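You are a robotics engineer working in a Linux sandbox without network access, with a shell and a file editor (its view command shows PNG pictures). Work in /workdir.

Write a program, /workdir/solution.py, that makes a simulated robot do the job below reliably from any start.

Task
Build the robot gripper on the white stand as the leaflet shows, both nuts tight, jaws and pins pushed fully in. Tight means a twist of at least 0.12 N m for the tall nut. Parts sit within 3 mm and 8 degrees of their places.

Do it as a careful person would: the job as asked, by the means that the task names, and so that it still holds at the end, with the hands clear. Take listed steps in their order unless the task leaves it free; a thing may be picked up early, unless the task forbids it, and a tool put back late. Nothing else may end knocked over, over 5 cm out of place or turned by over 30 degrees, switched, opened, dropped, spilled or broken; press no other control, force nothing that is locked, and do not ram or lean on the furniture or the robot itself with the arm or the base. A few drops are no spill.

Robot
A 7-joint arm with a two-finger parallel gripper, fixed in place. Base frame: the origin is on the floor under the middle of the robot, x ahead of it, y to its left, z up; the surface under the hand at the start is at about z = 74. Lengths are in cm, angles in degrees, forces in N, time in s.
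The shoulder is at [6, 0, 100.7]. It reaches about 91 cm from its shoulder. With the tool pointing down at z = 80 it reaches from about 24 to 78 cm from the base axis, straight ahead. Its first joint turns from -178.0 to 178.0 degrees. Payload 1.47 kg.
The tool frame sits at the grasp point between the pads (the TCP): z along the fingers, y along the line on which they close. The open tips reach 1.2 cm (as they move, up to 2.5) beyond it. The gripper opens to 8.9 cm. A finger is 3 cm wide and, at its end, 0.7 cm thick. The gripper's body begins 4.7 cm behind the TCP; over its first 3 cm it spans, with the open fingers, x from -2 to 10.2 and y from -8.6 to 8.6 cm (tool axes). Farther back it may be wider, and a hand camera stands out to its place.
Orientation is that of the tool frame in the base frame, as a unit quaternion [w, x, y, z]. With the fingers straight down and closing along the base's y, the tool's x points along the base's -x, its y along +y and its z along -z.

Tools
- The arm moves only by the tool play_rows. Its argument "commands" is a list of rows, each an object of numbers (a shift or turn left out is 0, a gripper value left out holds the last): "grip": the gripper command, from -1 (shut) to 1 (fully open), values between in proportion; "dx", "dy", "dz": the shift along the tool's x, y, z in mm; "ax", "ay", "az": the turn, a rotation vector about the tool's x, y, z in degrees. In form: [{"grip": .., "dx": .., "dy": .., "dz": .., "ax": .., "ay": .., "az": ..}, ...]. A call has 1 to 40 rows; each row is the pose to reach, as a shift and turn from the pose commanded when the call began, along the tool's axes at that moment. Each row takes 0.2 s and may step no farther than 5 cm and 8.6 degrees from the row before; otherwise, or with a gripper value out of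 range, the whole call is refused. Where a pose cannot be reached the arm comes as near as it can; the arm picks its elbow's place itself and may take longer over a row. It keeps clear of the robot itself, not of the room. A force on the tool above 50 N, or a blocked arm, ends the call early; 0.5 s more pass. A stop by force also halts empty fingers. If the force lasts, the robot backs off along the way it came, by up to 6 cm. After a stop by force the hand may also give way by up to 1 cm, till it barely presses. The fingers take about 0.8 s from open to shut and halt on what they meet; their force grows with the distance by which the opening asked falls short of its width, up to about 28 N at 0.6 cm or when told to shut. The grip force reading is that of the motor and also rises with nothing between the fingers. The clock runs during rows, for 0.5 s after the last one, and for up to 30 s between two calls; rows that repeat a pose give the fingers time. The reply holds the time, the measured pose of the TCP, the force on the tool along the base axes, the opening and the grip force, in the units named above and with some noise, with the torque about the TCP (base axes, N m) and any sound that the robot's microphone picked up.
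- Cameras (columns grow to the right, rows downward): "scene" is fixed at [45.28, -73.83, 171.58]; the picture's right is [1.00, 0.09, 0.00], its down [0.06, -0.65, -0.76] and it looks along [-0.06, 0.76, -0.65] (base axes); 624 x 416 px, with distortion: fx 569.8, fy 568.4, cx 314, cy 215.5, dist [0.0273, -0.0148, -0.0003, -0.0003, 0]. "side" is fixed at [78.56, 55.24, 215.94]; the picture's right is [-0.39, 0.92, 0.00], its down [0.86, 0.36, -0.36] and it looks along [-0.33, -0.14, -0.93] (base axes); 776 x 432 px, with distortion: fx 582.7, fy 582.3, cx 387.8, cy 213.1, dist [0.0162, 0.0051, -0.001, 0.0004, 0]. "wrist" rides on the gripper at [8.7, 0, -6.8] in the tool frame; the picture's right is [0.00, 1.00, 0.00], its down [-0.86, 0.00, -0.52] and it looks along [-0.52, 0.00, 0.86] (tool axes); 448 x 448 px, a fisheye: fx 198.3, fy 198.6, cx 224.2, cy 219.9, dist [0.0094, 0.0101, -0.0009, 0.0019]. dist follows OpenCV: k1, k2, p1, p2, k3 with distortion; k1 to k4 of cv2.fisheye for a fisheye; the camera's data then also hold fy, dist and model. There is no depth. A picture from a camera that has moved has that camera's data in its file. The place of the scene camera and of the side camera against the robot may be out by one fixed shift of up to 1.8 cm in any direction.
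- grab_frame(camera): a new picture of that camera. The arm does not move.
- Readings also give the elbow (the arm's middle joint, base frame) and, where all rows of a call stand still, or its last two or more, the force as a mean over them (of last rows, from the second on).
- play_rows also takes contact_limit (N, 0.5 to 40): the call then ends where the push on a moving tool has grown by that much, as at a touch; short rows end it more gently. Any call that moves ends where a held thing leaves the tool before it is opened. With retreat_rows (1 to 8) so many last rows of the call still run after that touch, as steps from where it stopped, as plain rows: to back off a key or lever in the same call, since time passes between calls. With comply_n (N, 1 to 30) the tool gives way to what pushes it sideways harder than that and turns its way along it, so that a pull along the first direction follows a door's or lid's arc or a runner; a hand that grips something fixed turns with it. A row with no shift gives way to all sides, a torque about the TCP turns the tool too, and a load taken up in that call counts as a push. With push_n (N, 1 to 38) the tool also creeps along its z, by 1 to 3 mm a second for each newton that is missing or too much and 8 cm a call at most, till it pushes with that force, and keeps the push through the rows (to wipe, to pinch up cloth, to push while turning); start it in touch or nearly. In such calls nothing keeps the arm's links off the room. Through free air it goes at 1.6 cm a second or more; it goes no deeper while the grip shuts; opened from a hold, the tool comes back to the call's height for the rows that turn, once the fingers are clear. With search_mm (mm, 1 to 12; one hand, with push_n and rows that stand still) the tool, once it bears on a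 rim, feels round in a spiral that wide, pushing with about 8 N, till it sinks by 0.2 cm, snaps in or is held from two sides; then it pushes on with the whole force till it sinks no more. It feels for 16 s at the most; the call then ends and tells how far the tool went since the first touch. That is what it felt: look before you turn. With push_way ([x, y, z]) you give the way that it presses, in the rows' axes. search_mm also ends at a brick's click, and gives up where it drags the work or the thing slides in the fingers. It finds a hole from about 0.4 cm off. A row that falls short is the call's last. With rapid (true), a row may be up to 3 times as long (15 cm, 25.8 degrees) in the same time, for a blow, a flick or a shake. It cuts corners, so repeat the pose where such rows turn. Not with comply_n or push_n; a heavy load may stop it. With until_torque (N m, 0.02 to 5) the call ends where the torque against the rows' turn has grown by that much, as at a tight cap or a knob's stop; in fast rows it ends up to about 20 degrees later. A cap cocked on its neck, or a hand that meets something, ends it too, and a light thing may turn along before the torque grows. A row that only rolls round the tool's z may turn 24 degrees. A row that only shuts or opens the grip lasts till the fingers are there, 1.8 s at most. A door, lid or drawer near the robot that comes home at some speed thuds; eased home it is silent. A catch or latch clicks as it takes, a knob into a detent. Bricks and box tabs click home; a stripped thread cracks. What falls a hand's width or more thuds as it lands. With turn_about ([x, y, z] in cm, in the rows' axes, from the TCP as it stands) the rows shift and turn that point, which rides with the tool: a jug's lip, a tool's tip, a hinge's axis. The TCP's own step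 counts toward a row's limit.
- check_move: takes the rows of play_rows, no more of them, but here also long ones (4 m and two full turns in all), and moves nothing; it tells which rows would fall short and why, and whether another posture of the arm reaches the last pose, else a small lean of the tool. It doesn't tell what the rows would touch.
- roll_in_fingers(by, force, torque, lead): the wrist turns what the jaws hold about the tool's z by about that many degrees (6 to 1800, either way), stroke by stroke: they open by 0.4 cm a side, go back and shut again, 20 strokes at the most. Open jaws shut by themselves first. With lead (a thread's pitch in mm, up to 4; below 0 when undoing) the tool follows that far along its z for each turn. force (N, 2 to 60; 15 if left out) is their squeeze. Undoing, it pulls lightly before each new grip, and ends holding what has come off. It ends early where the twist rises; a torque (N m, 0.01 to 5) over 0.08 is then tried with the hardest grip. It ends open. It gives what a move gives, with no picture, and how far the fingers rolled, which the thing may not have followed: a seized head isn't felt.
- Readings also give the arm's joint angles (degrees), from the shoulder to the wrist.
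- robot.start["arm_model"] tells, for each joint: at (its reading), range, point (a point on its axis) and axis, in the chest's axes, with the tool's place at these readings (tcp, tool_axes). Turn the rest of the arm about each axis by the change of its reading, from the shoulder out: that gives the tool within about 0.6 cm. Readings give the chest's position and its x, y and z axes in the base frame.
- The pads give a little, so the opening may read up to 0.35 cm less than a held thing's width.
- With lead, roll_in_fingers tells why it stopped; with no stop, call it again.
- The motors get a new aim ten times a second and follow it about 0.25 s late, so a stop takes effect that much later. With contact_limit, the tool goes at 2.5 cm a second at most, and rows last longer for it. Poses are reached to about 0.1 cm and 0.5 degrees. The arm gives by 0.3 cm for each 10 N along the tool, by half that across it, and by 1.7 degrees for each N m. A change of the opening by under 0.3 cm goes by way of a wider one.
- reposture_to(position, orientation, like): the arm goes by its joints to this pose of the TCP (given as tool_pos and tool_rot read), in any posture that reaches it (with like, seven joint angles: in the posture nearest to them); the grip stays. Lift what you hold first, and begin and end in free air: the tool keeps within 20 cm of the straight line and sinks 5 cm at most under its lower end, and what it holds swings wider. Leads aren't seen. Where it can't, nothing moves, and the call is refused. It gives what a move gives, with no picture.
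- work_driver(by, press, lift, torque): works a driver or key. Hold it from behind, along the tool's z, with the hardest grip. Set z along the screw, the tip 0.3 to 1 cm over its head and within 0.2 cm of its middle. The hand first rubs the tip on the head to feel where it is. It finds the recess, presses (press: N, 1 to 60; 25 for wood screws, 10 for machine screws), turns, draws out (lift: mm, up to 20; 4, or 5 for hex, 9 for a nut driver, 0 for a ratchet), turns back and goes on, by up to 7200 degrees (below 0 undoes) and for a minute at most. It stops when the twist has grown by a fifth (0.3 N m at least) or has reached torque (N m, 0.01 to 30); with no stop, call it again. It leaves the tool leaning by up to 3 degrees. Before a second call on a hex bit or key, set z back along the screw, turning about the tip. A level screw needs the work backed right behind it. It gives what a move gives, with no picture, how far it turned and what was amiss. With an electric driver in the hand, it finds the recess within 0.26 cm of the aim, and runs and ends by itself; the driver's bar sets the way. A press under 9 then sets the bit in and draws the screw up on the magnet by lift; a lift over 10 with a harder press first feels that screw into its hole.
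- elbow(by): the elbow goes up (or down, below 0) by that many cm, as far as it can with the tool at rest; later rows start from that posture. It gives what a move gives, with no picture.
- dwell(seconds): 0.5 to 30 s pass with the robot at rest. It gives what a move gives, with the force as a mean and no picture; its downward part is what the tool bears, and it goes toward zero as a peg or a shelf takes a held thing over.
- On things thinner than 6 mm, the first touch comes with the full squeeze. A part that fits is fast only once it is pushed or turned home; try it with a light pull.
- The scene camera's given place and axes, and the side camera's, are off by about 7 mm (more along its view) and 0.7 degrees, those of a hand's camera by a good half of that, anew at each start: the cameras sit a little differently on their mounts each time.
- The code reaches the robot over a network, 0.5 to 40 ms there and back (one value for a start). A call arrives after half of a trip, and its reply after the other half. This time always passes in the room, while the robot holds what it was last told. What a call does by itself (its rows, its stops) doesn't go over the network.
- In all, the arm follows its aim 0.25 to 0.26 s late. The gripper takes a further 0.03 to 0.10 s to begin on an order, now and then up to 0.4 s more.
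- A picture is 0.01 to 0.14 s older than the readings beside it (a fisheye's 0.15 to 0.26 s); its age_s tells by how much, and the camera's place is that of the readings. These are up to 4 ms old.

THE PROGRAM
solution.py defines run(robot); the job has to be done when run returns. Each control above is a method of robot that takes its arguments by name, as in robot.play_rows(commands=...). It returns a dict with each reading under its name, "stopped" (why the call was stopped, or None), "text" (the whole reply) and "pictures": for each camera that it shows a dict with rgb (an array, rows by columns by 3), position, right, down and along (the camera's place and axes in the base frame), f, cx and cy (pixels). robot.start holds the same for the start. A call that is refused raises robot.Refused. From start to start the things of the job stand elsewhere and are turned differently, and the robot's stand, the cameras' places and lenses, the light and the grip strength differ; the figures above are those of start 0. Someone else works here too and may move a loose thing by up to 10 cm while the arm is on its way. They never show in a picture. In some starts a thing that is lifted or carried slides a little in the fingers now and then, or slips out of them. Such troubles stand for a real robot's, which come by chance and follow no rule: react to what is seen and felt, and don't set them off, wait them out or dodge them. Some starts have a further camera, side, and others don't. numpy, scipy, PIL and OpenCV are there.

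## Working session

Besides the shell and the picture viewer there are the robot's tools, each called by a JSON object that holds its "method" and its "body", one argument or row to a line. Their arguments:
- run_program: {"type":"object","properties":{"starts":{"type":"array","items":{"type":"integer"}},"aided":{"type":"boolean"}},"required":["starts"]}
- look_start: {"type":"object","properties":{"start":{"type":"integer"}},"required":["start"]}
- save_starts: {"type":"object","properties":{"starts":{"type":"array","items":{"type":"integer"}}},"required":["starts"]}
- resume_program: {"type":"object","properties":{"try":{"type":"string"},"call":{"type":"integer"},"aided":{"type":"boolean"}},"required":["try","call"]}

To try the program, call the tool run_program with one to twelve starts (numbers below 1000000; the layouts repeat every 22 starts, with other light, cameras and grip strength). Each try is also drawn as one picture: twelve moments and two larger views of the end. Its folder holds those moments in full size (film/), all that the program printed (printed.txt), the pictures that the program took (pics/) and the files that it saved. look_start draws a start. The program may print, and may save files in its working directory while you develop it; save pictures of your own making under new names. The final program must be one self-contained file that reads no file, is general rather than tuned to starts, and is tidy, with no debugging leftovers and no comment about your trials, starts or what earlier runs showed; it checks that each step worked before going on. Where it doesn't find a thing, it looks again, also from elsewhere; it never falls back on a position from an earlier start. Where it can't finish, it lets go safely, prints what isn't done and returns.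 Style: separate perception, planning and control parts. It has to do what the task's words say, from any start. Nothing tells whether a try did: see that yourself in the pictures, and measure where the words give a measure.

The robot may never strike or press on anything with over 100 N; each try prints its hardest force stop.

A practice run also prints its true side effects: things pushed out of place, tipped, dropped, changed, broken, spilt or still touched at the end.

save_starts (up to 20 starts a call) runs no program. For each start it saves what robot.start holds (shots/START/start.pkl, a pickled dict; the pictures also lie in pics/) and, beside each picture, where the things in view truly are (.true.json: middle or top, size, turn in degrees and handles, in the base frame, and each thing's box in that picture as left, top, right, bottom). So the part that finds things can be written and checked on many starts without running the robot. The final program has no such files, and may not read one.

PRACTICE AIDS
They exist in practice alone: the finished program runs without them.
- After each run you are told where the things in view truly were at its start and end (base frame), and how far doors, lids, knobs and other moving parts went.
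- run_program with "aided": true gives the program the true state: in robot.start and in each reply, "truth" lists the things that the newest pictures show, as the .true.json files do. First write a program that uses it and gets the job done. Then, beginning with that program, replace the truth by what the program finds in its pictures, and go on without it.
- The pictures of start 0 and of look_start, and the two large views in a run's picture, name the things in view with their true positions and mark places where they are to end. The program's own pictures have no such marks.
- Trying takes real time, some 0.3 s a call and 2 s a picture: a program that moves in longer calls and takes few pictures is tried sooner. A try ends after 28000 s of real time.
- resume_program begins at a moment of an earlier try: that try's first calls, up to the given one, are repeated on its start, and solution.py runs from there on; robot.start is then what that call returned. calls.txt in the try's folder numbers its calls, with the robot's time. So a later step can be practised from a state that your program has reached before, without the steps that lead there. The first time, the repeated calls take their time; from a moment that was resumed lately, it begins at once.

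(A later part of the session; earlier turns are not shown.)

```bash
cd /workdir && cat src/32_steps.py src/41_hand.py
```

```text
@dataclass(eq=False)
class Step:
    """One step of the leaflet: a part goes to its seat, which is given in the frame of the part
    that an earlier step has fitted, or else in the stand's."""
    title: str
    kind: str
    seat: np.ndarray
    travel: float                  # from where the part may first touch to where it is let go
    support: str = None
    way: tuple = (0, 0, -1)        # the direction in which it goes in
    push: float = 8.0
    drop: float = 0.0              # how far from its seat it is let go
    rise: float = 0.0              # from how much higher it comes, to clear a ledge
    screwed: bool = False
    tail: tuple = None             # where to push a part that has to be fully in
    slant: float = 42              # from how far off the vertical the result is best seen

    def seat_in(self, scene):
        return self._base(scene) @ self.seat

    def way_in(self, scene):
        return rotate(self._base(scene), np.array(self.way, float))

    def stand_off(self, scene):
        """The vector from where the part is let go to where its way in begins."""
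        return self.rise * Z - (self.travel + STAND_OFF) * self.way_in(scene)

    def misfit(self, part, scene):
        """How far a part is short of its seat, how far beside its way there, and how far turned."""
        seat, way = self.seat_in(scene), self.way_in(scene)
        offset = apply(seat, part.kind.solid.middle) - part.middle
        return (offset @ way, np.linalg.norm(np.cross(offset, way)),
                attitude_difference(part.kind, part.pose, seat))

    def is_seated(self, part, scene):
        short, beside, turned = self.misfit(part, scene)
        return -0.3 < short < (0.7 if self.tail else 0.25) and beside < 0.3 and turned < 8

    def is_near(self, part, scene):
        """Whether a part is, or was when last seen, so near its seat that it may be in it."""
        if part.pose is not None:
            return self.has_begun(part, scene)
        return (part.last_seen is not None
                and np.linalg.norm((part.last_seen - self.seat_in(scene)[:3, 3])[:2]) < 5)

    def has_begun(self, part, scene):
        """Whether a part is on its way in."""
        short, beside, turned = self.misfit(part, scene)
        return -0.5 < short < self.travel + self.drop - 0.3 and beside < 0.4 and turned < 15

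    def poses_on_way(self, scene):
        """The poses that the part goes through, from its seat outward."""
        shorts = np.arange(0, self.travel + self.drop + 0.2, 0.3)
        return shift(-shorts[:, None] * self.way_in(scene)) @ self.seat_in(scene)

    def squared(self, pose, scene):
        """The seat, moved sideways as far as a measured pose is, and on the studs also turned so."""
        kind, seat = KINDS[self.kind], self.seat_in(scene)
        pose = min(equivalents(kind, pose), key=lambda pose: separation(pose, seat)[1])
        yaw = rotation_vector(pose @ inverse(seat)) * Z * (self.support is None)
        middle = apply(seat, kind.solid.middle)
        return (shift((apply(pose, kind.solid.middle) - middle) * (1, 1, 0))
                @ turn_about(middle, yaw) @ seat)

    def stack(self, scene):
        """The titles of this step and of the finished ones whose parts ride on its part."""
        return [self.title] + [title for step in STEPS
                               if step.support == self.title and step.title in scene.fitted
                               for title in step.stack(scene)]

    def slide(self, scene, inward):
        """Takes account of the fitted part having slid along its way, with what rides on it."""
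        move = shift(inward * self.way_in(scene))
        for title in self.stack(scene):
            scene.fitted[title].pose = move @ scene.fitted[title].pose

    def pushing_pose(self, kinematics, scene):
        """The pose in which the edge of the shut fingers touches the seated part from behind."""
        way = self.way_in(scene)
        touch = apply(self.seat_in(scene), self.tail)
        tool = frame(np.cross(Z, way), -Z, touch - 1.55 * way + (tip_reach(0) - 0.4) * Z)
        tools = np.array([tool, tool @ HALF_TURN])
        return tools[kinematics.postures(tools)[1].argmin()]

    def _base(self, scene):
        return scene.fitted[self.support].pose if self.support else scene.stand


HALF_TURN = turn(180 * Z)
JAW_SEAT, PIN_SEAT = shift(2.28, 0, 0.67), shift(0, 1.45, 0.85) @ turn(90 * X)
JAW_TAIL, PIN_TAIL = (1.7, 0, 1.95), (0, 0, 4.1)
STEPS = (
    Step("adapter plate", "adapter", shift(0, 0, 0), 6.95),
    Step("gasket", "gasket", shift(0, 0, 1.1), 5.15, push=0, drop=0.7),
    Step("housing", "housing", shift(0, 0, 1.31), 5.65),
    Step("sensor", "sensor", shift(BOSS) @ shift(0, 0, 0.45), 1.72, "housing"),
    Step("spring", "spring", shift(0, 0, 0.6), 0.7, "housing", push=0, drop=2.3, slant=18),
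    Step("piston", "piston", shift(0, 0, 2.2), 1.4, "housing", push=4, slant=25),
    Step("jaw guide", "guide", shift(0, 0, 4.94), 2.0),
    Step("front nut", "nut", shift(STUDS[0]) @ shift(0, 0, 5.6), 0.7, drop=0.65, screwed=True),
    Step("back nut", "nut", shift(STUDS[1]) @ shift(0, 0, 5.6), 0.7, drop=0.65, screwed=True),
    Step("right jaw", "jaw", JAW_SEAT, 3.7, "jaw guide", (-1, 0, 0), 14, rise=0.6, tail=JAW_TAIL),
    Step("left jaw", "jaw", HALF_TURN @ JAW_SEAT, 3.7, "jaw guide", (1, 0, 0), 14, rise=0.6, tail=JAW_TAIL),
    Step("right finger", "finger", shift(0, 0, 2.25), 1.75, "right jaw", push=12),
    Step("left finger", "finger", shift(0, 0, 2.25), 1.75, "left jaw", push=12),
    Step("right pin", "pin", PIN_SEAT, 2.5, "right finger", (0, 1, 0), 14, tail=PIN_TAIL),
    Step("left pin", "pin", HALF_TURN @ PIN_SEAT, 2.5, "left finger", (0, -1, 0), 14, tail=PIN_TAIL),
    Step("right pad", "pad", shift(-0.45, 0, 4.6), 1.7, "right finger", push=14),
    Step("left pad", "pad", shift(-0.45, 0, 4.6), 1.7, "left finger", push=14))

STAND_OFF = 2.0
EASY_COST = 4.5
REGRASP_COST = 2.0
RELEASE_HEIGHTS = (0, 0.4, 0.8)


@dataclass
class Move:
    """What to do next: a part's transfer, to its seat or only to a better place on the table."""
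    part: Part
    transfer: Transfer
    final: bool = False


class Planner:
    """Chooses the moves that bring the parts to their seats."""

    def __init__(self, kinematics, scene):
        self.kinematics, self.scene = kinematics, scene

    def part_for(self, step):
        """The part to use for a step: of two alike, the one nearer to the seat."""
        seat = step.seat_in(self.scene)[:3, 3]
        parts = [part for part in self.scene.parts
                 if part.kind.name == step.kind and part not in self.scene.fitted.values()]
        return min(parts, key=lambda part: -1 if part.pose is None else np.linalg.norm(part.middle - seat))

    def next_move(self, step, part):
        """The move that brings a step's part to its seat, or else one that prepares for that."""
        seat_pose = step.seat_in(self.scene)
        if step.has_begun(part, self.scene):
            transfer = plan_transfer(self._source(part), self._seat(step, part))
            return transfer and Move(part, self._without_turning(part, transfer), True)
        for other in self._in_the_way(part, part.pose, 5 * Z) + self._in_the_way(
                part, seat_pose, -(step.travel + step.drop + 1) * step.way_in(self.scene)):
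            if transfer := self.set_aside(other):
                return Move(other, transfer)
        source, seat = self._source(part), self._seat(step, part)
        direct = plan_transfer(source, seat)
        if direct and direct.cost < EASY_COST:
            return Move(part, direct, True)
        if transfer := self._set_ready(part, source, seat, direct.cost if direct else np.inf):
            return Move(part, transfer)
        if direct:
            return Move(part, direct, True)
        if transfer := self._tip_up(part, source, seat) or self._turn_over(part, source, seat):
            return Move(part, transfer)

        def nearness(other):
            return min(np.linalg.norm(other.middle - place) for place in (part.middle, seat_pose[:3, 3]))

        for other in sorted(self.scene.loose(), key=nearness):
            if other is not part and nearness(other) < 6 + other.kind.solid.reach:
                if transfer := self.set_aside(other):
                    return Move(other, transfer)
        transfers = list(islice(self._to_free_spots(part, source, part.kind.rests), 6))
        return Move(part, transfers[CHANCE.integers(len(transfers))]) if transfers else None

    def set_aside(self, part):
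        """A transfer to a free spot that leaves the part as nearly upright as one grasp can."""
        return next(self._to_free_spots(part, self._source(part), part.kind.rests), None)

    def put_back(self, part, in_hand, width):
        """A hold with which the part in the hand can be left on a free spot."""
        choices = inverse(in_hand)[None], np.array([width]), np.zeros(1)
        places = self._free_poses(part, (*part.kind.rests, -in_hand[2, :3]))
        holds = (self._site(part, shift(height * Z) @ poses, choices=choices).hold(0)
                 for poses, height in product(places, RELEASE_HEIGHTS))
        return next(filter(None, holds), None)

    def will_be_walled_in(self, part):
        """Whether a part lies so near the stand that the growing gripper will hinder its taking."""
        if np.linalg.norm((part.middle - self.scene.stand[:3, 3])[:2]) > 10 + part.kind.solid.reach:
            return False
        later = Scene(self.scene.stand, self.scene.leaflet, [part])
        planner = Planner(self.kinematics, later)
        now = planner.set_aside(part)
        last = max(index for index, step in enumerate(STEPS) if step.kind == part.kind.name)
        for step in STEPS[:last]:
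            later.fitted[step.title] = Part(KINDS[step.kind], step.seat_in(later))
            later.parts.append(later.fitted[step.title])
        then = planner.set_aside(part)
        return now is not None and (then is None or then.cost > now.cost + 1)

    def _site(self, part, poses, **options):
        return Site(self.kinematics, Obstacles(self.scene, part), part.kind, poses, **options)

    def _source(self, part):
        return self._site(part, equivalents(part.kind, part.pose), misses=part.misses)

    def _seat(self, step, part):
        way = step.way_in(self.scene)
        poses = equivalents(part.kind, shift(-step.drop * way) @ step.seat_in(self.scene))
        site = self._site(part, poses, way=step.stand_off(self.scene),
                          steepest=1 if step.screwed else STEEPEST_LEAN)
        if step.screwed:
            site.costs[np.abs(site.grasps[:, 0, 3]) > 0.01] = np.inf
        return site

    @staticmethod
    def _without_turning(part, transfer):
        """The transfer with the part taken from the same side as it is left."""
        leave = transfer.leave
        pose = shift(part.middle - apply(leave.part, part.kind.solid.middle)) @ leave.part
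        return replace(transfer, take=replace(leave, part=pose, tool=pose @ inverse(leave.part) @ leave.tool))

    def _free_poses(self, part, rests):
        spots = list(free_spots(self.kinematics, self.scene, part, 2))
        return [resting_poses(part.kind, rest, spot, self.scene.stand)
                for rest, spot in product(rests, spots)]

    def _to_free_spots(self, part, source, rests, limit=np.inf):
        """Transfers that leave a part on a free spot, each in a clearly different way."""
        for poses in self._free_poses(part, rests) if source.is_open() else ():
            while len(poses) and (transfer := self._to_poses(part, source, poses, limit)):
                yield transfer
                poses = poses[[attitude_difference(part.kind, pose, transfer.leave.part) > 70
                               for pose in poses]]

    def _to_poses(self, part, source, poses, limit):
        """A transfer to one of some poses or, if that allows a much better grasp, to just over it."""
        best = None
        for height in RELEASE_HEIGHTS:
            best = plan_transfer(source, self._site(part, shift(height * Z) @ poses), limit) or best
            limit = min(limit, best.cost if best else np.inf) - 1.2
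            if limit < 3:
                break
        return best

    def _after(self, part, transfer):
        return self._site(part, equivalents(part.kind, settled(part.kind, transfer.leave.part, self.scene)))

    def _set_ready(self, part, source, seat, limit=np.inf, up=Z):
        """A transfer to a free spot from where the part goes to its seat well under a cost limit."""
        transfers = self._to_free_spots(part, source, [up], limit + 1)
        return next((transfer for transfer in islice(transfers, 4)
                     if plan_transfer(self._after(part, transfer), seat, limit - REGRASP_COST)), None)

    def _tip_up(self, part, source, seat):
        """The same where the hand cannot turn the part all the way: it is left to fall on its foot."""
        lean = turn(part.kind.steadiness * unit(swing(Z, part.pose[2, :3])))
        return self._set_ready(part, source, seat, up=rotate(lean, Z))

    def _turn_over(self, part, source, seat):
        """A transfer to a free spot from where one more sets the part ready."""
        transfers = self._to_free_spots(part, source, part.kind.rests)
        return next((transfer for transfer in islice(transfers, 12 if seat.is_open() else 0)
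                     if self._set_ready(part, self._after(part, transfer), seat)), None)

    def _in_the_way(self, part, pose, way):
        """The loose parts that this one would upset if it moved from a pose along a way."""
        points = apply(pose, part.kind.solid.points[:300]) + np.linspace(0.1, 1, 10)[:, None, None] * way
        return [other for other in self.scene.loose() if other is not part
                and np.linalg.norm((other.middle - pose[:3, 3])[:2]) < 14
                and other.kind.solid.distance(apply(inverse(other.pose), points)).min() < -0.08]
class Hand:
    """Moves the hand among the things on the table, and takes and leaves parts."""

    def __init__(self, arm, kinematics, scene):
        self.arm, self.kinematics, self.scene = arm, kinematics, scene
        self.held = None          # the part between the fingers
        self.in_hand = None       # its pose in the tool frame
        self.width = None         # the opening at which it is held
        self.origin = None        # the hold with which it was taken

    def go(self, target, **options):
        if self.arm.move(target, **options):
            raise Mishap(self.arm.reading["stopped"])

    def fly_to(self, target, gap=None, detour=True):
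        """Goes up, over and down to a pose; a new opening is set before the way down."""
        arm, obstacles = self.arm, Obstacles(self.scene)
        points = self._points(arm.gap, arm.gap if gap is None else gap)
        height = flight_height(self.kinematics, obstacles, arm.pose, target, points)
        if height is None:
            if not detour:
                raise Mishap("there is no free way for the arm")
            self.fly_to(waiting_pose(self.scene.stand), detour=False)
            self.fly_to(target, gap, detour=False)
            return
        for height in height + np.array([0, 2, 5, 9]):
            joints, strain = self.kinematics.postures(raised(target, height))
            if np.isinf(strain):
                break
            over, posture = raised(target, height), joints
            if arm.pose[2, 3] < height - 0.1:
                self.go(raised(arm.pose, height))
            if joint_path_is_free(self.kinematics, obstacles, arm.joints, posture, points):
                break
        self._swing(over, posture)
        if gap is not None and abs(gap - arm.gap) > 0.1:
            arm.set_gap(gap)
        if over[2, 3] > target[2, 3] + 0.01:
            self.go(target)

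    def carry_to(self, target):
        """Brings the held part to a pose slowly and low, so that it cannot fall far."""
        arm = self.arm
        lifted = shift(CARRY_MARGIN * Z) @ arm.pose
        path = carrying_path(self.kinematics, self.scene, lifted, target, self._points(arm.gap))
        rows = list(line(arm.pose, lifted, 0.7, ROW_TURN))
        for pose in () if path is None else path:
            rows.extend(line(rows[-1], pose, 2.0, ROW_TURN))
        if arm.follow(rows):
            raise Mishap(arm.reading["stopped"])
        if path is not None and arm.is_at(path[-1]):
            self.go(target, step=1.5)
        else:
            note("nocarry", path is None, arm.joints)
            self.fly_to(target)

    def _points(self, *gaps):
        """Points of the hand at some openings, and of what it holds, in the tool frame."""
        points = [hand_points(gap, 3.0) for gap in set(map(round, gaps))]
        if self.held:
            points.append(apply(self.in_hand, self.held.kind.solid.points[:100]))
        return np.vstack(points)

    def _swing(self, target, posture):
        arm, kinematics = self.arm, self.kinematics
        stops = joint_stops(kinematics, arm.joints, posture)
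        for pose, joints in zip([*kinematics.tool_poses(np.array(stops))[:-1], target], stops):
            if not arm.swing_to(pose, joints):
                note("straight", self.arm.joints, joints)
                rows = [arm.pose]
                for between in (*kinematics.tool_poses(np.linspace(arm.joints, joints, 6)[1:-1]), pose):
                    rows.extend(line(rows[-1], between, 3.0, ROW_TURN))
                if arm.follow(rows):
                    raise Mishap(arm.reading["stopped"])
        if np.linalg.norm(arm.reading["ft_force"]) > 10:
            self.go(shift(5 * Z) @ arm.pose)
        if not arm.is_at(target):
            raise Mishap("the arm does not reach its aim")

    def hover(self, hold):
        self.fly_to(hold.tool @ shift(-BACK_OFF * Z), hold.opening)

    def grasp(self, part, hold):
        """Comes along the fingers to a part and shuts them on it."""
        arm = self.arm
        part.misses += (hold.tool,)
        arm.move(hold.tool, step=0.5, contact_limit=5)
        if separation(arm.pose, hold.tool)[0] > 0.25:
            note("met", separation(arm.pose, hold.tool)[0], arm.reading["ft_force"])
            self.go(hold.tool @ shift(-BACK_OFF * Z))
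            raise Mishap("the fingers met something on their way to the part")
        arm.set_gap(0)
        note("shut", arm.gap, hold.width, (inverse(hold.tool) @ arm.measured)[:3, 3], arm.reading["ft_force"])
        if not -0.45 < arm.gap - hold.width < 0.15:
            self.release(hold.opening)
            raise Mishap("the fingers did not close on the part")
        self.held, self.width, self.origin = part, arm.gap, hold
        self.in_hand = inverse(hold.tool) @ hold.part
        self.in_hand[[0, 2], 3] = (inverse(arm.measured) @ hold.part)[[0, 2], 3]
        part.misses, part.doubts, arm.felt_slip = (), 0, False
        part.lose()

    def check_hold(self):
        """Feels whether the part is still between the fingers; if not, it counts as missing."""
        arm = self.arm
        arm.rest(1.0)
        if arm.felt_slip or arm.gap < 0.15:
            self.held.pose = arm.measured @ self.in_hand
            self.held.lose()
            self.held = None
            if arm.gap > 0.15:
                arm.set_gap(arm.gap + 0.6)

    def release(self, opening):
        """Lets go and draws back along the fingers."""
        if self.held:
            self.held.pose, self.held = self.arm.measured @ self.in_hand, None
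        if abs(opening - self.arm.gap) > 0.1:
            self.arm.set_gap(opening)
        self.go(self.arm.pose @ shift(-BACK_OFF * Z), step=1.2)

    def aim(self, hold):
        """The pose of the tool that brings the held part to where a hold has it."""
        return hold.part @ inverse(self.in_hand)

    def set_down(self, hold):
        self.carry_to(shift(CARRY_MARGIN * Z) @ self.aim(hold))
        self.arm.move(shift(-0.3 * Z) @ self.aim(hold), step=0.25, contact_limit=2.5)
        self.release(hold.opening)
```

```bash
cd /workdir && cat src/42_eyes.py src/40_arm.py src/22_bench.py
```

```text
class Eyes:
    """Takes the hand's camera about and keeps the scene up to date."""

    def __init__(self, hand):
        self.hand, self.arm, self.kinematics, self.scene = hand, hand.arm, hand.kinematics, hand.scene
        self.ruled_out = {kind: [] for kind in KINDS.values()}      # places of false sightings

    def look_from(self, poses):
        views = []
        for pose in poses:
            try:
                self.hand.fly_to(pose, OPEN_GAP)
            except Mishap as mishap:
                note("noview", str(mishap))
                if self.arm.reading["stopped"]:
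                    raise
                continue
            views.append(self.arm.picture())
        if len(views) < 2:
            raise Mishap("the place is out of the camera's reach")
        return views

    def look_at(self, point, **options):
        poses = viewpoints(self.kinematics, Obstacles(self.scene), point, **options)
        return self.look_from(poses[::-1] if self.arm.joints[6] > 0 else poses)

    def survey(self):
        """Measures the stand and the camera's mount, and finds the leaflet and the parts."""
        scene = self.scene
        wide = self.look_from(survey_poses(self.kinematics, scene.stand))
        bench = refine(BENCH, find_stand_roughly(wide)[0], wide, (8, 6, 5, 4, 3, 3))
        scene.stand, self.arm.grey = levelled(bench), mat_grey(wide, bench)
        for view in wide:
            view.grey = self.arm.grey
        scene.leaflet = find_leaflet(wide, scene.stand)
        close = [view for slant in (12, 46)
                 for view in self.look_at(apply(scene.stand, 2 * Z), slant=slant, count=4, distance=19)]
        stand = refine(STAND, bench, close, (6, 5, 4, 4))
        (stand, *_), self.arm.camera_error = calibrate(
            [(STAND, stand), *((mat, bench) for mat in MATS)], wide + close, (6, 5, 4, 3, 3, 2, 2, 1.5, 1.5))
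        scene.stand = shift(0, 0, 0.05) @ levelled(stand)
        scene.leaflet = find_leaflet(wide, scene.stand)
        fit = Finder(STAND_KIND, close, scene).evidence(stand)
        note("stand", fit.edges, fit.colour, fit.shown)
        if fit.edges < 0.25:
            raise Mishap("the stand does not show clearly")
        self.spot_missing(wide + close[4:])
        return True

    def spot_missing(self, views, parts=None):
        for part in parts or self.scene.parts:
            if part.pose is None and (fit := spot(part.kind, views, self.scene, self.ruled_out[part.kind])):
                part.pose = fit.pose
                note("spot", part.kind.name, fit.edges, fit.colour, things=[(part.kind.name, fit.pose)])

    def seek(self, part):
        """Looks for a missing part round its last known place, and then all over the table."""
        if part.last_seen is not None:
            self.spot_missing(self.look_at(np.r_[part.last_seen[:2], TABLE_Z + 1], count=4, distance=25), [part])
            part.last_seen = None
        if part.pose is None:
            offset = shift(*CHANCE.uniform(-5, 5, 2), CHANCE.uniform(-3, 0))
            views = self.look_from(survey_poses(self.kinematics, self.scene.stand @ offset))
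            note("resurvey", views=views)
            self.spot_missing(views)
            if part.pose is None:
                self.ruled_out[part.kind].clear()
                for other in self.scene.loose():
                    other.lose()
                self.spot_missing(views)
        if part.pose is None:
            raise Mishap(f"the {part.kind.name} is nowhere to be seen")

    def review(self, views, point, *trusted):
        """Follows up the loose parts round a point that are no longer where they were. Returns
        whether there were any."""
        moved = []
        for part in self.scene.loose():
            if part not in trusted and np.linalg.norm((part.middle - point)[:2]) < 16:
                if chosen := best_views(views, part.middle, 2):
                    finder = Finder(part.kind, chosen, self.scene, part)
                    fit = finder.evidence(part.pose)
                    if fit.quality < 0.3: note("review", part.kind.name, fit.edges, fit.colour, fit.shown, things=[(part.kind.name, part.pose)])
                    if fit.shown > 0.6 and fit.quality < ABSENT_QUALITY:
                        moved.append(part)
        for part in moved:
            part.lose()
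        if moved:
            self.spot_missing(views, moved)
        return bool(moved)

    def locate(self, part):
        """Measures a loose part's pose from near by. One that keeps showing unclearly, and is
        found nowhere else, is accepted in the end."""
        if part.pose is None:
            self.seek(part)
        kind, place = part.kind, apply(part.pose, part.kind.mark)
        views = self.look_at(part.middle, count=4 if part.doubts else 3)
        self.review(views, place, part)
        finder = Finder(kind, views, self.scene, part)
        fit = finder.search(place, 0.5, usual_lean(kind), [part.pose])
        if fit.edges < SURE_EDGES * kind.crispness and fit.colour > -0.5:
            note("unsure", part.kind.name, fit.edges, fit.colour, things=[(part.kind.name, fit.pose)])
            fit = finder.search(place, 1.3, 60, [fit.pose])
        note("locate", part.kind.name, fit.edges, fit.colour, *separation(fit.pose, part.pose), views=views, things=[(part.kind.name, fit.pose)])
        if fit.quality < LEAST_QUALITY or fit.edges < (LEAST_EDGES - 0.05 * part.doubts) * kind.crispness:
            part.lose()
            part.doubts += fit.quality > LEAST_QUALITY
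            self.ruled_out[kind].append(place)
            self.spot_missing(views, [part])
            raise Mishap(f"the {kind.name} is not where it was seen")
        part.pose = fit.pose
        self.ruled_out[kind].clear()

    def confirm(self, part):
        """Makes sure with one more picture that a part still lies where it was measured."""
        view = self.arm.picture()
        fit = Finder(part.kind, [view], self.scene, part).evidence(part.pose)
        note("before", fit.edges, fit.colour, fit.shown, views=[view], things=[(part.kind.name, part.pose)])
        least = (0.33 - 0.06 * part.doubts) * part.kind.crispness
        if fit.shown > 0.5 and max(fit.edges, fit.quality) < least:
            part.doubts += fit.quality > ABSENT_QUALITY
            raise Mishap(f"the {part.kind.name} has been moved")

    def follow_held(self):
        """Looks whether the held part has slid in the fingers, and allows for that."""
        hand, view = self.hand, self.arm.picture()
        pose = slide_in_fingers(hand.held.kind, self.arm.measured @ hand.in_hand, view, self.scene)
        note("ready", self.arm.gap, views=[view], things=[(hand.held.kind.name, self.arm.measured @ hand.in_hand)])
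        if pose is not None:
            note("slid", *separation(pose, self.arm.measured @ hand.in_hand), things=[(hand.held.kind.name, pose)])
            hand.in_hand = inverse(self.arm.measured) @ pose

    def inspect(self, step, part):
        """Finds a part at its seat or on its way there; if it is not there, it counts as missing."""
        scene, solid = self.scene, part.kind.solid
        middle = apply(step.seat_in(scene), solid.middle)
        views = self.look_at(middle, slant=step.slant)
        part.pose = None
        self.follow_fitted(views)
        finder, seat = Finder(part.kind, views, scene), step.seat_in(scene)
        guess = max(finder.fits(step.poses_on_way(scene)), key=lambda fit: fit.score).pose
        fit = max((finder.evidence(refine(solid, pose, views, hidden_by=finder.others))
                   for pose in (seat, guess)), key=lambda fit: fit.score)
        part.pose = fit.pose
        note("check", fit.edges, fit.colour, fit.shown, np.array(step.misfit(part, scene)), views=views, things=[(step.kind, fit.pose)])
        if presence(part.kind, fit) < ABSENT_QUALITY or fit.edges < ABSENT_EDGES:
            part.lose()
        self.review(views, middle, part)

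    def follow_fitted(self, views):
        """Measures anew the fitted parts that can slide, and those on which others are to sit."""
        scene = self.scene
        needed = {step.support for step in STEPS if step.title not in scene.fitted}
        for step in STEPS:
            part = scene.fitted.get(step.title)
            if part and step.tail:
                self._follow_slide(step, views)
            elif part and step.title in needed and not step.support:
                pose = refine(part.kind.solid, part.pose, views, (2, 2, 1.5), LEVEL_ONLY, scene.things(part))
                note("support", step.title, (inverse(part.pose) @ pose)[:3, 3], rotation_vector(inverse(part.pose) @ pose)[2], things=[(step.kind, pose)])
                part.pose = pose

    def _follow_slide(self, step, views):
        """Finds how far out a jaw or a pin stands, and moves what rides on it along."""
        scene = self.scene
        stack = [scene.fitted[title] for title in step.stack(scene)]
        inward = step.misfit(stack[0], scene)[0] - np.arange(-0.25, 2.0, 0.05)
        moves = shift(inward[:, None] * step.way_in(scene))
        merits = -0.03 * np.abs(inward)
        for part in stack:
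            fits = Finder(part.kind, views, scene, *stack).fits(moves @ part.pose)
            merits += np.array([presence(part.kind, fit) for fit in fits]) / len(stack)
        step.slide(scene, inward[merits.argmax()])
        note("slide", step.title, step.misfit(stack[0], scene)[0], merits.max(), things=[(step.kind, stack[0].pose)])

    def audit(self):
        """A last look at the gripper. Steps whose parts are not in place count as not done."""
        scene = self.scene
        views = self.look_at(scene.fitted["jaw guide"].middle + 3 * Z, slant=45, count=4, distance=18)
        self.follow_fitted(views)
        for step in STEPS:
            part = scene.fitted.get(step.title)
            if part and step.kind in ("pin", "pad"):
                fit = Finder(part.kind, views, scene, part).evidence(part.pose)
                note("audit", step.title, fit.edges, fit.colour, fit.shown, np.array(step.misfit(part, scene)), views=views[:4 * (step is STEPS[-1])], things=[(step.kind, part.pose)])
                if fit.quality < ABSENT_QUALITY:
                    for title in step.stack(scene):
                        scene.fitted.pop(title).lose()
        return True
# ======================================================================================
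# Control
# ======================================================================================

GAPS = (0.0, 0.82, 2.19, 4.48, 6.7, 8.9)
GRIP_COMMANDS = (-1.0, -0.8, -0.5, 0.0, 0.5, 1.0)
MOST_ROWS = 24
ROW_TURN = 7.0


class Mishap(Exception):
    """Something did not go as planned; the step can be tried again."""


def pose_in(reading):
    w, x, y, z = reading["tool_rot"]
    return shift(reading["tool_pos"]) @ turn(Rotation.from_quat([x, y, z, w]).as_rotvec(degrees=True))


class Arm:
    """The robot's controls in terms of poses in the base frame."""

    def __init__(self, robot):
        self.robot, self.reading = robot, robot.start
        self.pose = pose_in(robot.start)       # as last commanded
        self.camera_error = np.eye(4)
        self.grey = None
        self.felt_slip = False

    @property
    def measured(self):
        return pose_in(self.reading)

    @property
    def joints(self):
        return np.array(self.reading["joint angles"])

    @property
    def gap(self):
        return self.reading["finger_gap"]

    def command(self, control, **arguments):
        """Calls one of the robot's controls. Returns why it was stopped, if it was."""
        self.reading = control(**arguments)
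        if "left the tool" in (self.reading["stopped"] or ""):
            self.pose, self.felt_slip = self.measured, True
            raise Mishap("the part has slipped out of the fingers")
        return self.reading["stopped"]

    def play(self, poses, gap=None, **options):
        """Runs through poses in one call. Returns whether it was stopped on the way."""
        rows = []
        for pose in inverse(self.pose) @ poses:
            values = np.r_[10 * pose[:3, 3], rotation_vector(pose)].tolist()
            rows.append(dict(zip(("dx", "dy", "dz", "ax", "ay", "az"), values)))
        if gap is not None:
            rows[0]["grip"] = float(np.interp(gap, GAPS, GRIP_COMMANDS))
        stopped = self.command(self.robot.play_rows, commands=rows, **options)
        way = np.vstack([self.pose[None], line(self.pose, poses[-1], 0.01, 0.1)])
        distances, angles = separation(self.measured, way)
        nearest = (distances + 0.05 * angles).argmin() if stopped else -1
        gave_way = ("push_n" in options or "now the measured" in (stopped or "")
                    or distances[nearest] > 0.4 or angles[nearest] > 3)
        self.pose = self.measured if gave_way else way[nearest]
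        return bool(stopped)

    def follow(self, poses, **options):
        """Runs through any number of poses. Returns whether it was stopped."""
        return any(self.play(np.array(poses[first:first + MOST_ROWS]), **options)
                   for first in range(0, len(poses), MOST_ROWS))

    def move(self, target, step=3.0, **options):
        """Goes straight to a pose. Returns whether it was stopped."""
        return self.follow(line(self.pose, target, step, ROW_TURN), **options)

    def is_at(self, pose):
        distance, angle = separation(self.measured, pose)
        return distance < 0.5 and angle < 3

    def set_gap(self, gap):
        self.play(self.pose[None], gap)

    def press(self, way, force, rows=5, **options):
        """Creeps along a direction till it pushes with a force."""
        self.play(np.array([self.pose] * rows), push_n=force,
                  push_way=(way @ self.pose[:3, :3]).tolist(), **options)

    def swing_to(self, target, joints):
        """Goes by the joints to a pose, with the elbow on top or, if the robot's own body is in
        the way of that, to either side. Returns whether the robot found a way."""
        x, y, z, w = Rotation.from_matrix(target[:3, :3]).as_quat()
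        for aside in (0, 30, 55, 80, -30, -55):
            like = joints + aside * np.sign(joints[0]) * np.array([-1, 0, 1, 0, 0, 0, 0])
            try:
                stopped = self.command(self.robot.reposture_to, position=target[:3, 3].tolist(),
                                       orientation=[w, x, y, z], like=like.tolist())
            except self.robot.Refused:
                continue
            self.pose = self.measured if stopped else target
            if stopped:
                raise Mishap(stopped)
            return True
        return False

    def roll(self, **options):
        """Turns what is between the fingers, stroke by stroke. Returns whether the twist rose."""
        stopped = self.command(self.robot.roll_in_fingers, **options)
        self.pose = self.measured
        return bool(stopped)

    def rest(self, seconds):
        self.command(self.robot.dwell, seconds=seconds)

    def picture(self):
        """A view from the hand's camera, once the arm has come to rest."""
        self.rest(0.5)
        view = View(self.robot.grab_frame(camera="wrist")["pictures"]["wrist"])
        view.ride_on_hand(self.reading["tool_pos"], self.gap, self.camera_error)
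        view.grey = self.grey
        return view
def find_stand_roughly(views):
    """The stand's pose, from the pattern that it makes with the grey mats on the green table.
    Returns it with the pattern's correlation."""
    cell = 0.8
    ground = lattice(np.arange(-110, 110, cell), np.arange(-110, 110, cell), [TABLE_Z + 0.8])[:, :, 0]
    grey = np.zeros(ground.shape[:2], np.float32)
    seen = np.zeros_like(grey)
    for view in views:
        pixels = view.project(ground)
        green = np.log(look_up(view.rgb, pixels) + 8.0) @ (-0.5, 1, -0.5)
        grey += view.shows(pixels) * np.clip((0.12 - green) / 0.06, -1, 1)
        seen += view.shows(pixels)
    grey /= np.maximum(seen, 1)
    window = lattice(*[np.arange(-60, 61) * cell] * 2, [TABLE_IN_STAND + 0.4])[:, :, 0]
    best, best_pose = -np.inf, None
    for yaw in range(0, 360, 3):
        points = rotate(turn(-yaw * Z), window)
        inside = np.any([np.all((points > solid.low) & (points < solid.high), -1)
                         for solid in (STAND, *MATS)], axis=0)
        around = np.all(np.abs(points[..., :2] - (0, -1.5)) < (44, 16.5), -1)
        pattern = around * (inside - inside[around].mean())
        scores = cv2.filter2D(grey, -1, pattern / np.abs(pattern).sum(), borderType=cv2.BORDER_CONSTANT)
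        scores[unit(ground[..., :2]) @ turn(yaw * Z)[:2, 1] < 0.2] = -1
        if scores.max() > best:
            x, y, _ = ground.reshape(-1, 3)[scores.argmax()]
            best, best_pose = scores.max(), shift(x, y, TABLE_Z - TABLE_IN_STAND) @ turn(yaw * Z)
    return best_pose, best


def levelled(pose):
    return turn_about(pose[:3, 3], swing(pose[:3, 2], Z)) @ pose


def mat_grey(views, stand):
    """The colour that the mats have in these views."""
    points = apply(stand, np.vstack([mat.skin[mat.skin[:, 5] > 0.9, :3] for mat in MATS]))
    colours = []
    for view in views:
        pixels = view.project(points)
        colours.append(look_up(view.rgb, pixels)[view.shows(pixels) > 0])
    return np.median(colour_of(np.vstack(colours)), axis=0)


def find_leaflet(views, stand):
    """The leaflet's pose: where paper meets the green table in front of it and beside it."""
    half = LEAFLET.high[0]
    across = np.linspace(0.5 - half, half - 0.5, 15)
    sides = np.array([-1, 1])
    paper = rotate(LEAFLET_LEAN, np.vstack([
        lattice(across, [0], [0.7, 2.0]).reshape(-1, 3),
        lattice(sides * (half - 1), [0], np.arange(1, 9)).reshape(-1, 3)]))
    table = np.vstack([
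        lattice(across, [-0.8, -2.0], [0]).reshape(-1, 3),
        rotate(LEAFLET_LEAN, lattice(sides * (half + 1), [0], np.arange(0, 4, 0.5)).reshape(-1, 3))])
    greens = [view.likeness(TABLE, np.full(view.usable.shape, PAPER)) for view in views]
    best = np.array([0.0, 22.0, 0.0])
    for spread, steps in (((24, 12, 27), (17, 17, 13)), ((4, 2, 5), (11, 9, 11))):
        trials = best + lattice(*(np.linspace(-s, s, n) for s, n in zip(spread, steps))).reshape(-1, 3)
        poses = (stand @ shift(trials * (1, 1, 0) + TABLE_IN_STAND * Z) @ turn(trials * Z))
        scores = sum(look_up(green, view.project(apply(poses, table))).sum(1)
                     - look_up(green, view.project(apply(poses, paper))).sum(1)
                     for view, green in zip(views, greens))
        best, pose = trials[scores.argmax()], poses[scores.argmax()]
    return refine(LEAFLET, pose, views, (4, 3, 3, 2), LEVEL_ONLY)
```

```bash
cd /workdir && cat src/31_grasps.py src/12_kinds.py
```

```text
PAD_HALF_WIDTH = 1.5


@dataclass
class Grip:
    """Two opposite faces of a part: the ends, along one axis, of a box in the part's frame."""
    axis: int
    low: tuple
    high: tuple
    cost: float = 0.0


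def round_grip(diameter, bottom, top, cost=0.0):
    return Grip(1, (0, -diameter / 2, bottom), (0, diameter / 2, top), cost)


def end_grip(length, x, y, middle=0.0):
    return Grip(2, (middle - x, -y, 0), (middle + x, y, length), 3)


GRIPS = {
    "adapter": [Grip(0, (-2.8, -2.9, 0), (2.8, 2.9, 1.0)),
                Grip(1, (-1.5, -4.2, 0), (1.5, 4.2, 1.0), 3)],
    "gasket": [Grip(0, (-2.4, -3.3, 0), (2.4, 3.3, 0.2)),
               Grip(1, (-1.8, -3.9, 0), (1.8, 3.9, 0.2), 1.5)],
    "housing": [Grip(0, (-2.4, -3.3, 0), (2.4, 3.3, 3.6)),
                Grip(1, (-1.8, -3.9, 0), (1.8, 3.9, 3.6), 1), end_grip(3.6, 2.4, 3.9)],
    "sensor": [round_grip(1.48, 1.9, 4.15), round_grip(1.0, 0.1, 1.9, 3), end_grip(4.38, 0.3, 0.3)],
    "spring": [round_grip(3.0, 0, 1.55), end_grip(1.55, 1.1, 1.1)],
    "piston": [round_grip(1.18, 1.0, 3.25), round_grip(3.18, 0.15, 0.9, 2), end_grip(3.4, 0.3, 0.3)],
    "guide": [Grip(1, (-4.3, -1.58, 0.6), (4.3, 1.58, 1.9)),
              Grip(1, (-1.8, -3.9, 0), (1.8, 3.9, 0.6), 1),
              Grip(1, (2.4, -1.58, 0), (5.6, 1.58, 0.6), 2),
              Grip(0, (-2.4, 1.6, 0), (2.4, 3.3, 0.6), 3)],
    "nut": [round_grip(1.6, 1.2, 2.52), end_grip(2.6, 0.4, 0.4)],
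    "jaw": [Grip(1, (-1.7, -1.1, 1.35), (1.7, 1.1, 2.25)),
            Grip(0, (-1.7, -1.1, 0), (1.7, 1.1, 2.25), 1),
            *(Grip(axis, (-0.6, -0.6, 2.25), (0.6, 0.6, 3.8), 1) for axis in (0, 1)),
            end_grip(4.0, 0.45, 0.45)],
    "finger": [Grip(1, (-1.1, -1.05, 0), (0.2, 1.05, 4.6)),
               Grip(0, (-1.1, -1.05, 0), (1.1, 1.05, 2.6), 0.5), end_grip(6.3, 0.25, 0.55, -0.45)],
    "pin": [round_grip(1.38, 2.5, 3.95), round_grip(0.45, 0.15, 2.5, 3), end_grip(4.1, 0.2, 0.2)],
    "pad": [Grip(axis, (-1.2, -1.1, 0), (0.8, 1.1, 2.0), float(axis != 1)) for axis in range(3)]}


@lru_cache(maxsize=2)
def grasps(kind):
    """The ways to hold a part: tool poses in its frame, widths held and costs."""
    poses, widths, costs = map(np.concatenate, zip(*(
        grasps_by(kind.solid, grip, pitch) for grip in GRIPS[kind.name]
        for pitch in range(0, 1 if (kind.symmetry, grip.axis) == (ROUND, 2) else 360, 15))))
    poses = np.vstack([poses, poses @ turn(180 * Z)]).astype(np.float32)
    return poses, np.tile(widths, 2), np.tile(costs - costs.min(), 2)


def grasps_by(solid, grip, pitch):
    """The grasps by one grip that come from one direction. A grasp is the cheaper, the farther
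    the pads reach over the faces and the nearer they hold to the part's middle."""
    low, high = np.array(grip.low), np.array(grip.high)
    width, centre = (high - low)[grip.axis], (low + high) / 2
    base = frame(np.eye(3)[grip.axis], -X if grip.axis == 2 else -Z, centre) @ turn(pitch * Y)
    face = lattice(*(np.linspace(a, b, 1 + 14 * (b > a and i != grip.axis))
                     for i, (a, b) in enumerate(zip(low, high)))).reshape(-1, 3)
    x, _, z = apply(inverse(base), face).T
    depths = np.r_[np.arange(z.max(), z.min() + 0.15, -max(0.15, np.ptp(z) / 11)), z.max() + (0.3, 0.55)]
    offset, depth = lattice(np.arange(-6, 7) * 0.4, depths).reshape(-1, 2).T
    inside = np.minimum(PAD_HALF_WIDTH - np.abs(x - offset[:, None]), depth[:, None] - z)
    shares = (inside > 0.02) / np.maximum((inside > 0.02).sum(1, keepdims=True), 1)
    spread = np.sqrt(np.abs(shares @ (x * x + z * z) - (shares @ x) ** 2 - (shares @ z) ** 2))
    bite = inside.max(1)
    costs = (grip.cost + 0.6 / np.clip(bite, 0.05, 1.3) + 0.2 / np.clip(spread, 0.02, 0.8)
             + 0.3 * np.abs(shares @ x) + 0.25 * np.abs(offset) + 0.1 * (depth - shares @ z))
    origins = offset[:, None] * X + (depth - tip_reach(width))[:, None] * Z
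    good = (bite >= min(0.27, solid.high[2] - 0.01)) & (spread > 0.13)
    points = apply(inverse(base), solid.points[:700])
    points[:, 1] = np.abs(points[:, 1])
    points = points[(points[:, 1] > width / 2 + 0.05) | (points[:, 2] < origins[:, 2].max() - 4)]
    for gap in (width, min(width + 1.2, OPEN_GAP)):
        for box in hand_boxes(gap)[[0, 2, 6]]:
            good[good] = box_distance(points - origins[good, None], *box).min(1, initial=1) > 0.15
    return base @ shift(origins[good]), np.full(good.sum(), width), costs[good]


def equivalents(kind, pose):
    """The poses in which a part fills the same space. For a round part, the first has a level y."""
    if kind.symmetry == ROUND and abs(pose[2, 2]) < 0.9999:
        pose = frame(unit(np.cross(Z, pose[:3, 2])), pose[:3, 2], pose[:3, 3])
    return pose @ turn(np.linspace(0, 360, kind.symmetry or 24, endpoint=False)[:, None] * Z)


STEEPEST_LEAN = 62
BACK_OFF = 3.5
LEAST_ROOM = 0.05


@dataclass
class Hold:
    """The hand at a part: the poses of both, the width held and the opening to come or go with."""
    part: np.ndarray
    tool: np.ndarray
    width: float
    opening: float
    cost: float


class Site:
    """A place where a part is taken or left, in any one of some poses. With the part the hand
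    moves along a way (a vector that points away); without it, along its fingers."""

    def __init__(self, kinematics, obstacles, kind, poses, way=4 * Z, steepest=STEEPEST_LEAN,
                 choices=None, misses=()):
        self.kinematics, self.obstacles, self.poses, self.way = kinematics, obstacles, poses, way
        self.misses = misses
        self.grasps, self.widths, self.grasp_costs = choices or grasps(kind)
        self.holds = {}
        leans = np.degrees(np.arccos(np.clip(-self.grasps[:, :3, 2] @ poses[:, 2, :3].T, -1, 1)))
        self.costs = np.full(leans.shape, np.inf)
        for width in np.unique(self.widths):
            pairs = np.argwhere((leans <= steepest) & (self.widths == width)[:, None])
            for first in range(0, len(pairs), 2000):
                grasp, pose = pairs[first:first + 2000].T
                self.costs[grasp, pose] = self._rough_costs(poses[pose] @ self.grasps[grasp], width)
        self.costs += (leans / 40) ** 2 + leans / 60

    def _rough_costs(self, tools, width):
        """What reach, the things under the fingertips and earlier misses add to the cost."""
        sides = width / 2 + np.array([0.1, 0.65])
        tips = lattice(np.linspace(-1.55, 1.55, 7), np.r_[sides, -sides], [tip_reach(width)])
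        tips = apply(tools, tips.reshape(-1, 3))
        heights = (tips[..., 2] - self.obstacles.skyline(tips)).min(1)
        costs = np.where(heights > -0.03, 6 * np.maximum(0.2 - heights, 0), np.inf)
        costs[np.isfinite(costs)] += self.kinematics.postures(tools[np.isfinite(costs)])[1]
        for miss in self.misses:
            apart = inverse(miss) @ tools
            costs += 4 * apart[:, 1, 1] ** 4 * apart[:, 2, 2] ** 16 * np.exp(-(apart[:, :3, 3] ** 2).sum(1))
        return costs

    def hold(self, grasp):
        """A good hold with one of the grasps, or None if the hand has no room for it."""
        if grasp not in self.holds:
            holds = []
            for pose in np.argsort(self.costs[grasp]):
                least = min([hold.cost for hold in holds], default=np.inf)
                if self.costs[grasp, pose] + 0.15 * len(holds) >= least:
                    break
                holds += filter(None, [self._fit_hand(grasp, pose)])
            self.holds[grasp] = min(holds, key=lambda hold: hold.cost, default=None)
        return self.holds[grasp]

    def is_open(self):
        """Whether the hand has room for any grasp."""
        return plan_transfer(self, self) is not None

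    def _fit_hand(self, grasp, pose):
        tool, width = self.poses[pose] @ self.grasps[grasp], self.widths[grasp]
        shut = AMPLE_ROOM
        for share in np.linspace(0, 1, 3):
            shut = min(shut, self.obstacles.clearance(shift(share * self.way) @ tool, width))
            if shut < LEAST_ROOM:
                return None
        prices = []
        for opening in np.unique(np.minimum(width + np.array([0.5, 0.8, 1.3]), OPEN_GAP))[::-1]:
            room = min(shut, self.obstacles.clearance(tool, opening, BACK_OFF))
            if room >= LEAST_ROOM:
                prices.append((0.12 / room + 0.35 / (opening - width) - 0.56, opening))
            if room == shut:
                break
        if not prices:
            return None
        price, opening = min(prices)
        behind = tool @ shift(-BACK_OFF * Z)
        ends = np.array([shift(self.way) @ tool, behind, raised(tool, TABLE_Z + 20)])
        if (np.isinf(self.kinematics.postures(ends)[1]).any()
                or any(self.obstacles.clearance(shift(up * Z) @ behind, opening) < LEAST_ROOM for up in (2, 5))):
            return None
        return Hold(self.poses[pose], tool, width, opening, self.costs[grasp, pose] + price)


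@dataclass
class Transfer:
    take: Hold
    leave: Hold
    cost: float


def plan_transfer(source, target, limit=np.inf):
    """The cheapest way to bring a part from one site to another in one grasp, or None."""
    bounds = source.grasp_costs + source.costs.min(1) + target.costs.min(1)
    best, slack = None, 0.0
    for grasp in np.argsort(bounds)[:400]:
        if bounds[grasp] + slack >= limit:
            break
        if (take := source.hold(grasp)) and (leave := target.hold(grasp)):
            cost = source.grasp_costs[grasp] + take.cost + leave.cost
            slack += 0.05
            if cost < limit:
                best, limit = Transfer(take, leave, cost), cost
    return best


def free_spots(kinematics, scene, part, count):
    """Level places with room all round, within easy reach and away from the table's edge."""
    spots = apply(scene.stand, lattice(np.arange(-40, 41, 1.5), np.arange(-10, 12, 1.5), [0]).reshape(-1, 3))
    patch = lattice(*[np.linspace(-1, 1, 15) * (part.kind.solid.reach + 0.7)] * 2, [0]).reshape(-1, 3)
    heights = scene.ground(spots[:, None] + rotate(scene.stand, patch), -2)
    spots[:, 2] = heights.max(1)
    spots = spots[np.ptp(heights, axis=1) < 0.05]
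    room = np.min([solid.distance(apply(inverse(pose), spots + Z)) - 4 * (solid in (STAND, LEAFLET))
                   for solid, pose in scene.things(part) if solid not in MATS], axis=0)
    reach = np.linalg.norm((spots - kinematics.shoulder)[:, :2], axis=1)
    merits = (np.minimum(room - part.kind.solid.reach, 5) - ((reach - 51) / 9) ** 2
              - 0.01 * np.linalg.norm(spots - scene.stand[:3, 3], axis=1))
    for _ in range(count):
        spot = spots[merits.argmax()]
        merits[np.linalg.norm(spots - spot, axis=1) < 8] = -np.inf
        yield spot


def settled(kind, pose, scene):
    """The pose in which a part comes to rest that is let go just over the ground."""
    points = apply(pose, kind.solid.points)
    righting = swing(rotate(pose, kind.nearest_rest(pose[2, :3])), Z)
    pose = turn_about(points[points[:, 2].argmin()], righting) @ pose
    points = apply(pose, kind.solid.points)
    return shift(0, 0, -(points[:, 2] - scene.ground(points)).min()) @ pose


def resting_poses(kind, rest, spot, stand):
    """Poses of a part that lies on a spot with one direction up, turned in all ways."""
    attitude = turn(swing(rest, Z)) @ shift(-kind.solid.middle)
    attitude = shift(0, 0, -apply(attitude, kind.solid.points)[:, 2].min()) @ attitude
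    yaws = rotation_vector(stand)[2] + np.arange(0, 360, 30)
    poses = shift(spot) @ turn(yaws[:, None] * Z) @ attitude
    if abs(rest[2]) == 1:
        return poses
    spins = np.linspace(0, 360, kind.symmetry or 8, endpoint=False)
    return (poses[:, None] @ turn(spins[:, None] * Z)).reshape(-1, 4, 4)
ROUND = 0


@dataclass(eq=False)
class Kind:
    """A kind of part."""
    name: str
    solid: Solid
    material: int      # the material that gives it away in a picture
    symmetry: int      # how many turns about its z look alike, or ROUND
    rests: tuple       # its directions that point up when it lies on a level surface, usual first
    count: int = 1
    reversible: bool = False      # whether it is the same upside down
    crispness: float = 1.0        # how plainly the solid's edges show on the real part
    steadiness: float = 0.0       # from what lean it safely falls back on its foot

    @cached_property
    def mark(self):
        """The middle of its telling material."""
        skin = self.solid.skin
        return skin[skin[:, 6] == self.material, :3].mean(0)

    def nearest_rest(self, up):
        """Of the directions that can point up, the nearest to a given one."""
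        rests = self.rests
        if self.symmetry == ROUND:
            rests = [np.r_[unit(up[:2]) * np.hypot(*rest[:2]), rest[2]] for rest in rests]
        elif self.symmetry == 2:
            rests = [*rests, *(rest * (-1, -1, 1) for rest in rests)]
        return max(rests, key=lambda rest: rest @ up)


KINDS = {kind.name: kind for kind in (
    Kind("gasket", GASKET, BLUE, 2, (Z,), reversible=True),
    Kind("pad", PAD, ORANGE, 1, (Z, X, -X, Y, -Y, -Z), 2),
    Kind("pin", PIN, RED, ROUND, (X, -Z), 2),
    Kind("sensor", SENSOR, YELLOW, ROUND, (Z, X, -Z)),
    Kind("piston", PISTON, BRASS, ROUND, (Z, unit(X - 0.4 * Z)), steadiness=37),
    Kind("nut", NUT, BRASS, ROUND, (Z, X, -Z), 2),
    Kind("housing", HOUSING, METAL, 1, (Z, X, Y, -Y, -Z), steadiness=15),
    Kind("guide", GUIDE, SLATE, 2, (Z, -Z)),
    Kind("adapter", ADAPTER, BLACK, 2, (Z,), reversible=True),
    Kind("finger", FINGER, BLACK, 1, (Z, X, Y, -Y, unit(-X - 0.325 * Z)), 2, steadiness=11),
    Kind("spring", SPRING, BLACK, ROUND, (Z, X), reversible=True, crispness=0.8, steadiness=30),
    Kind("jaw", JAW, METAL, 2, (Z, X, Y), 2, crispness=0.87, steadiness=15))}
STAND_KIND = Kind("stand", STAND, METAL, 1, (Z,))


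@dataclass(eq=False)
class Part:
    kind: Kind
    pose: np.ndarray = None      # None while it is held or has not been found
    last_seen: np.ndarray = None
    doubts: int = 0              # how often it has shown unclearly since it was last taken
    misses: tuple = ()           # the poses of the tool in which taking it has failed since then

    def lose(self):
        self.last_seen, self.pose = self.middle, None

    @property
    def middle(self):
        return apply(self.pose, self.kind.solid.middle)


GROUND_CELL = 0.1
GROUND_CORNER = np.array([-60.0, -21.0])


@cache
def ground_map(shrink):
    """Heights of the table and what is fixed to it, in the stand's frame, with everything
    narrowed (or, below 0, widened) by so many cells."""
    heights = np.full((580, 1200), TABLE_IN_STAND, np.float32)
    tops = [rings[-1] for solid in (*MATS, *FIXTURES, STAND) for _, rings in solid.rings]
    for top in tops:
        cells = np.round((top[:, :2] - GROUND_CORNER) / GROUND_CELL).astype(np.int32)
        cv2.fillPoly(heights, [cells], float(top[0, 2]))
    kernel = np.ones((2 * abs(shrink) + 1,) * 2, np.uint8)
    return (cv2.erode if shrink > 0 else cv2.dilate)(heights, kernel)


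@dataclass
class Scene:
    """What is known about the table: the poses of the stand, the leaflet and the parts."""
    stand: np.ndarray
    leaflet: np.ndarray = None
    parts: list = field(default_factory=lambda: [
        Part(kind) for kind in KINDS.values() for _ in range(kind.count)])
    fitted: dict = field(default_factory=dict)     # the parts on the stand, by their steps' titles
    reserved: dict = field(default_factory=dict)   # solid and pose for each seat that may be filled

    def loose(self):
        return [part for part in self.parts
                if part.pose is not None and part not in self.fitted.values()]

    def things(self, *without):
        """Pairs of solid and pose, the flat and far ones first."""
        things = [(solid, self.stand) for solid in MATS]
        if self.leaflet is not None:
            things.append((LEAFLET, self.leaflet))
        things += [(solid, self.stand) for solid in (*FIXTURES, STAND)]
        return things + [(part.kind.solid, part.pose) for part in self.parts
                         if part.pose is not None and part not in without]

    def cloud(self, *without):
        """Points all over the stand, the fixtures and the parts, and round the mats."""
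        points = [apply(pose, solid.points) for solid, pose in self.things(*without)
                  if solid not in (*MATS, LEAFLET)]
        return np.vstack([*points, apply(self.stand, MAT_RIMS)]).astype(np.float32)

    def ground(self, points, shrink=0):
        """The height of the fixed surface under each point."""
        return self._heights(ground_map(shrink), points)

    def skyline(self, *without):
        """A function that gives the height of the topmost surface, parts included, at points."""
        heights = cv2.morphologyEx(self._relief(self.cloud(*without)), cv2.MORPH_CLOSE, np.ones((5, 5)))
        return partial(self._heights, np.maximum(heights, ground_map(0)))

    def canopy(self, margin):
        """The same with the leaflet, and with everything widened by a margin."""
        heights = self._relief(np.vstack([self.cloud(), apply(self.leaflet, LEAFLET.points)]))
        kernel = np.ones((2 * round(margin / GROUND_CELL) + 1,) * 2)
        return partial(self._heights, cv2.dilate(np.maximum(heights, ground_map(0)), kernel))

    def _relief(self, points):
        heights = np.full_like(ground_map(0), TABLE_IN_STAND)
        cells = np.round(self._cells(points)).astype(int).T[::-1]
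        np.maximum.at(heights.ravel(), np.ravel_multi_index(cells, heights.shape, "clip"),
                      points[:, 2] - self.stand[2, 3])
        return heights

    def _cells(self, points):
        local = (points[..., :2] - self.stand[:2, 3]) @ self.stand[:2, :2]
        return (local - GROUND_CORNER) / GROUND_CELL

    def _heights(self, heights, points):
        return look_up(heights, self._cells(points), cv2.INTER_NEAREST) + self.stand[2, 3]
```

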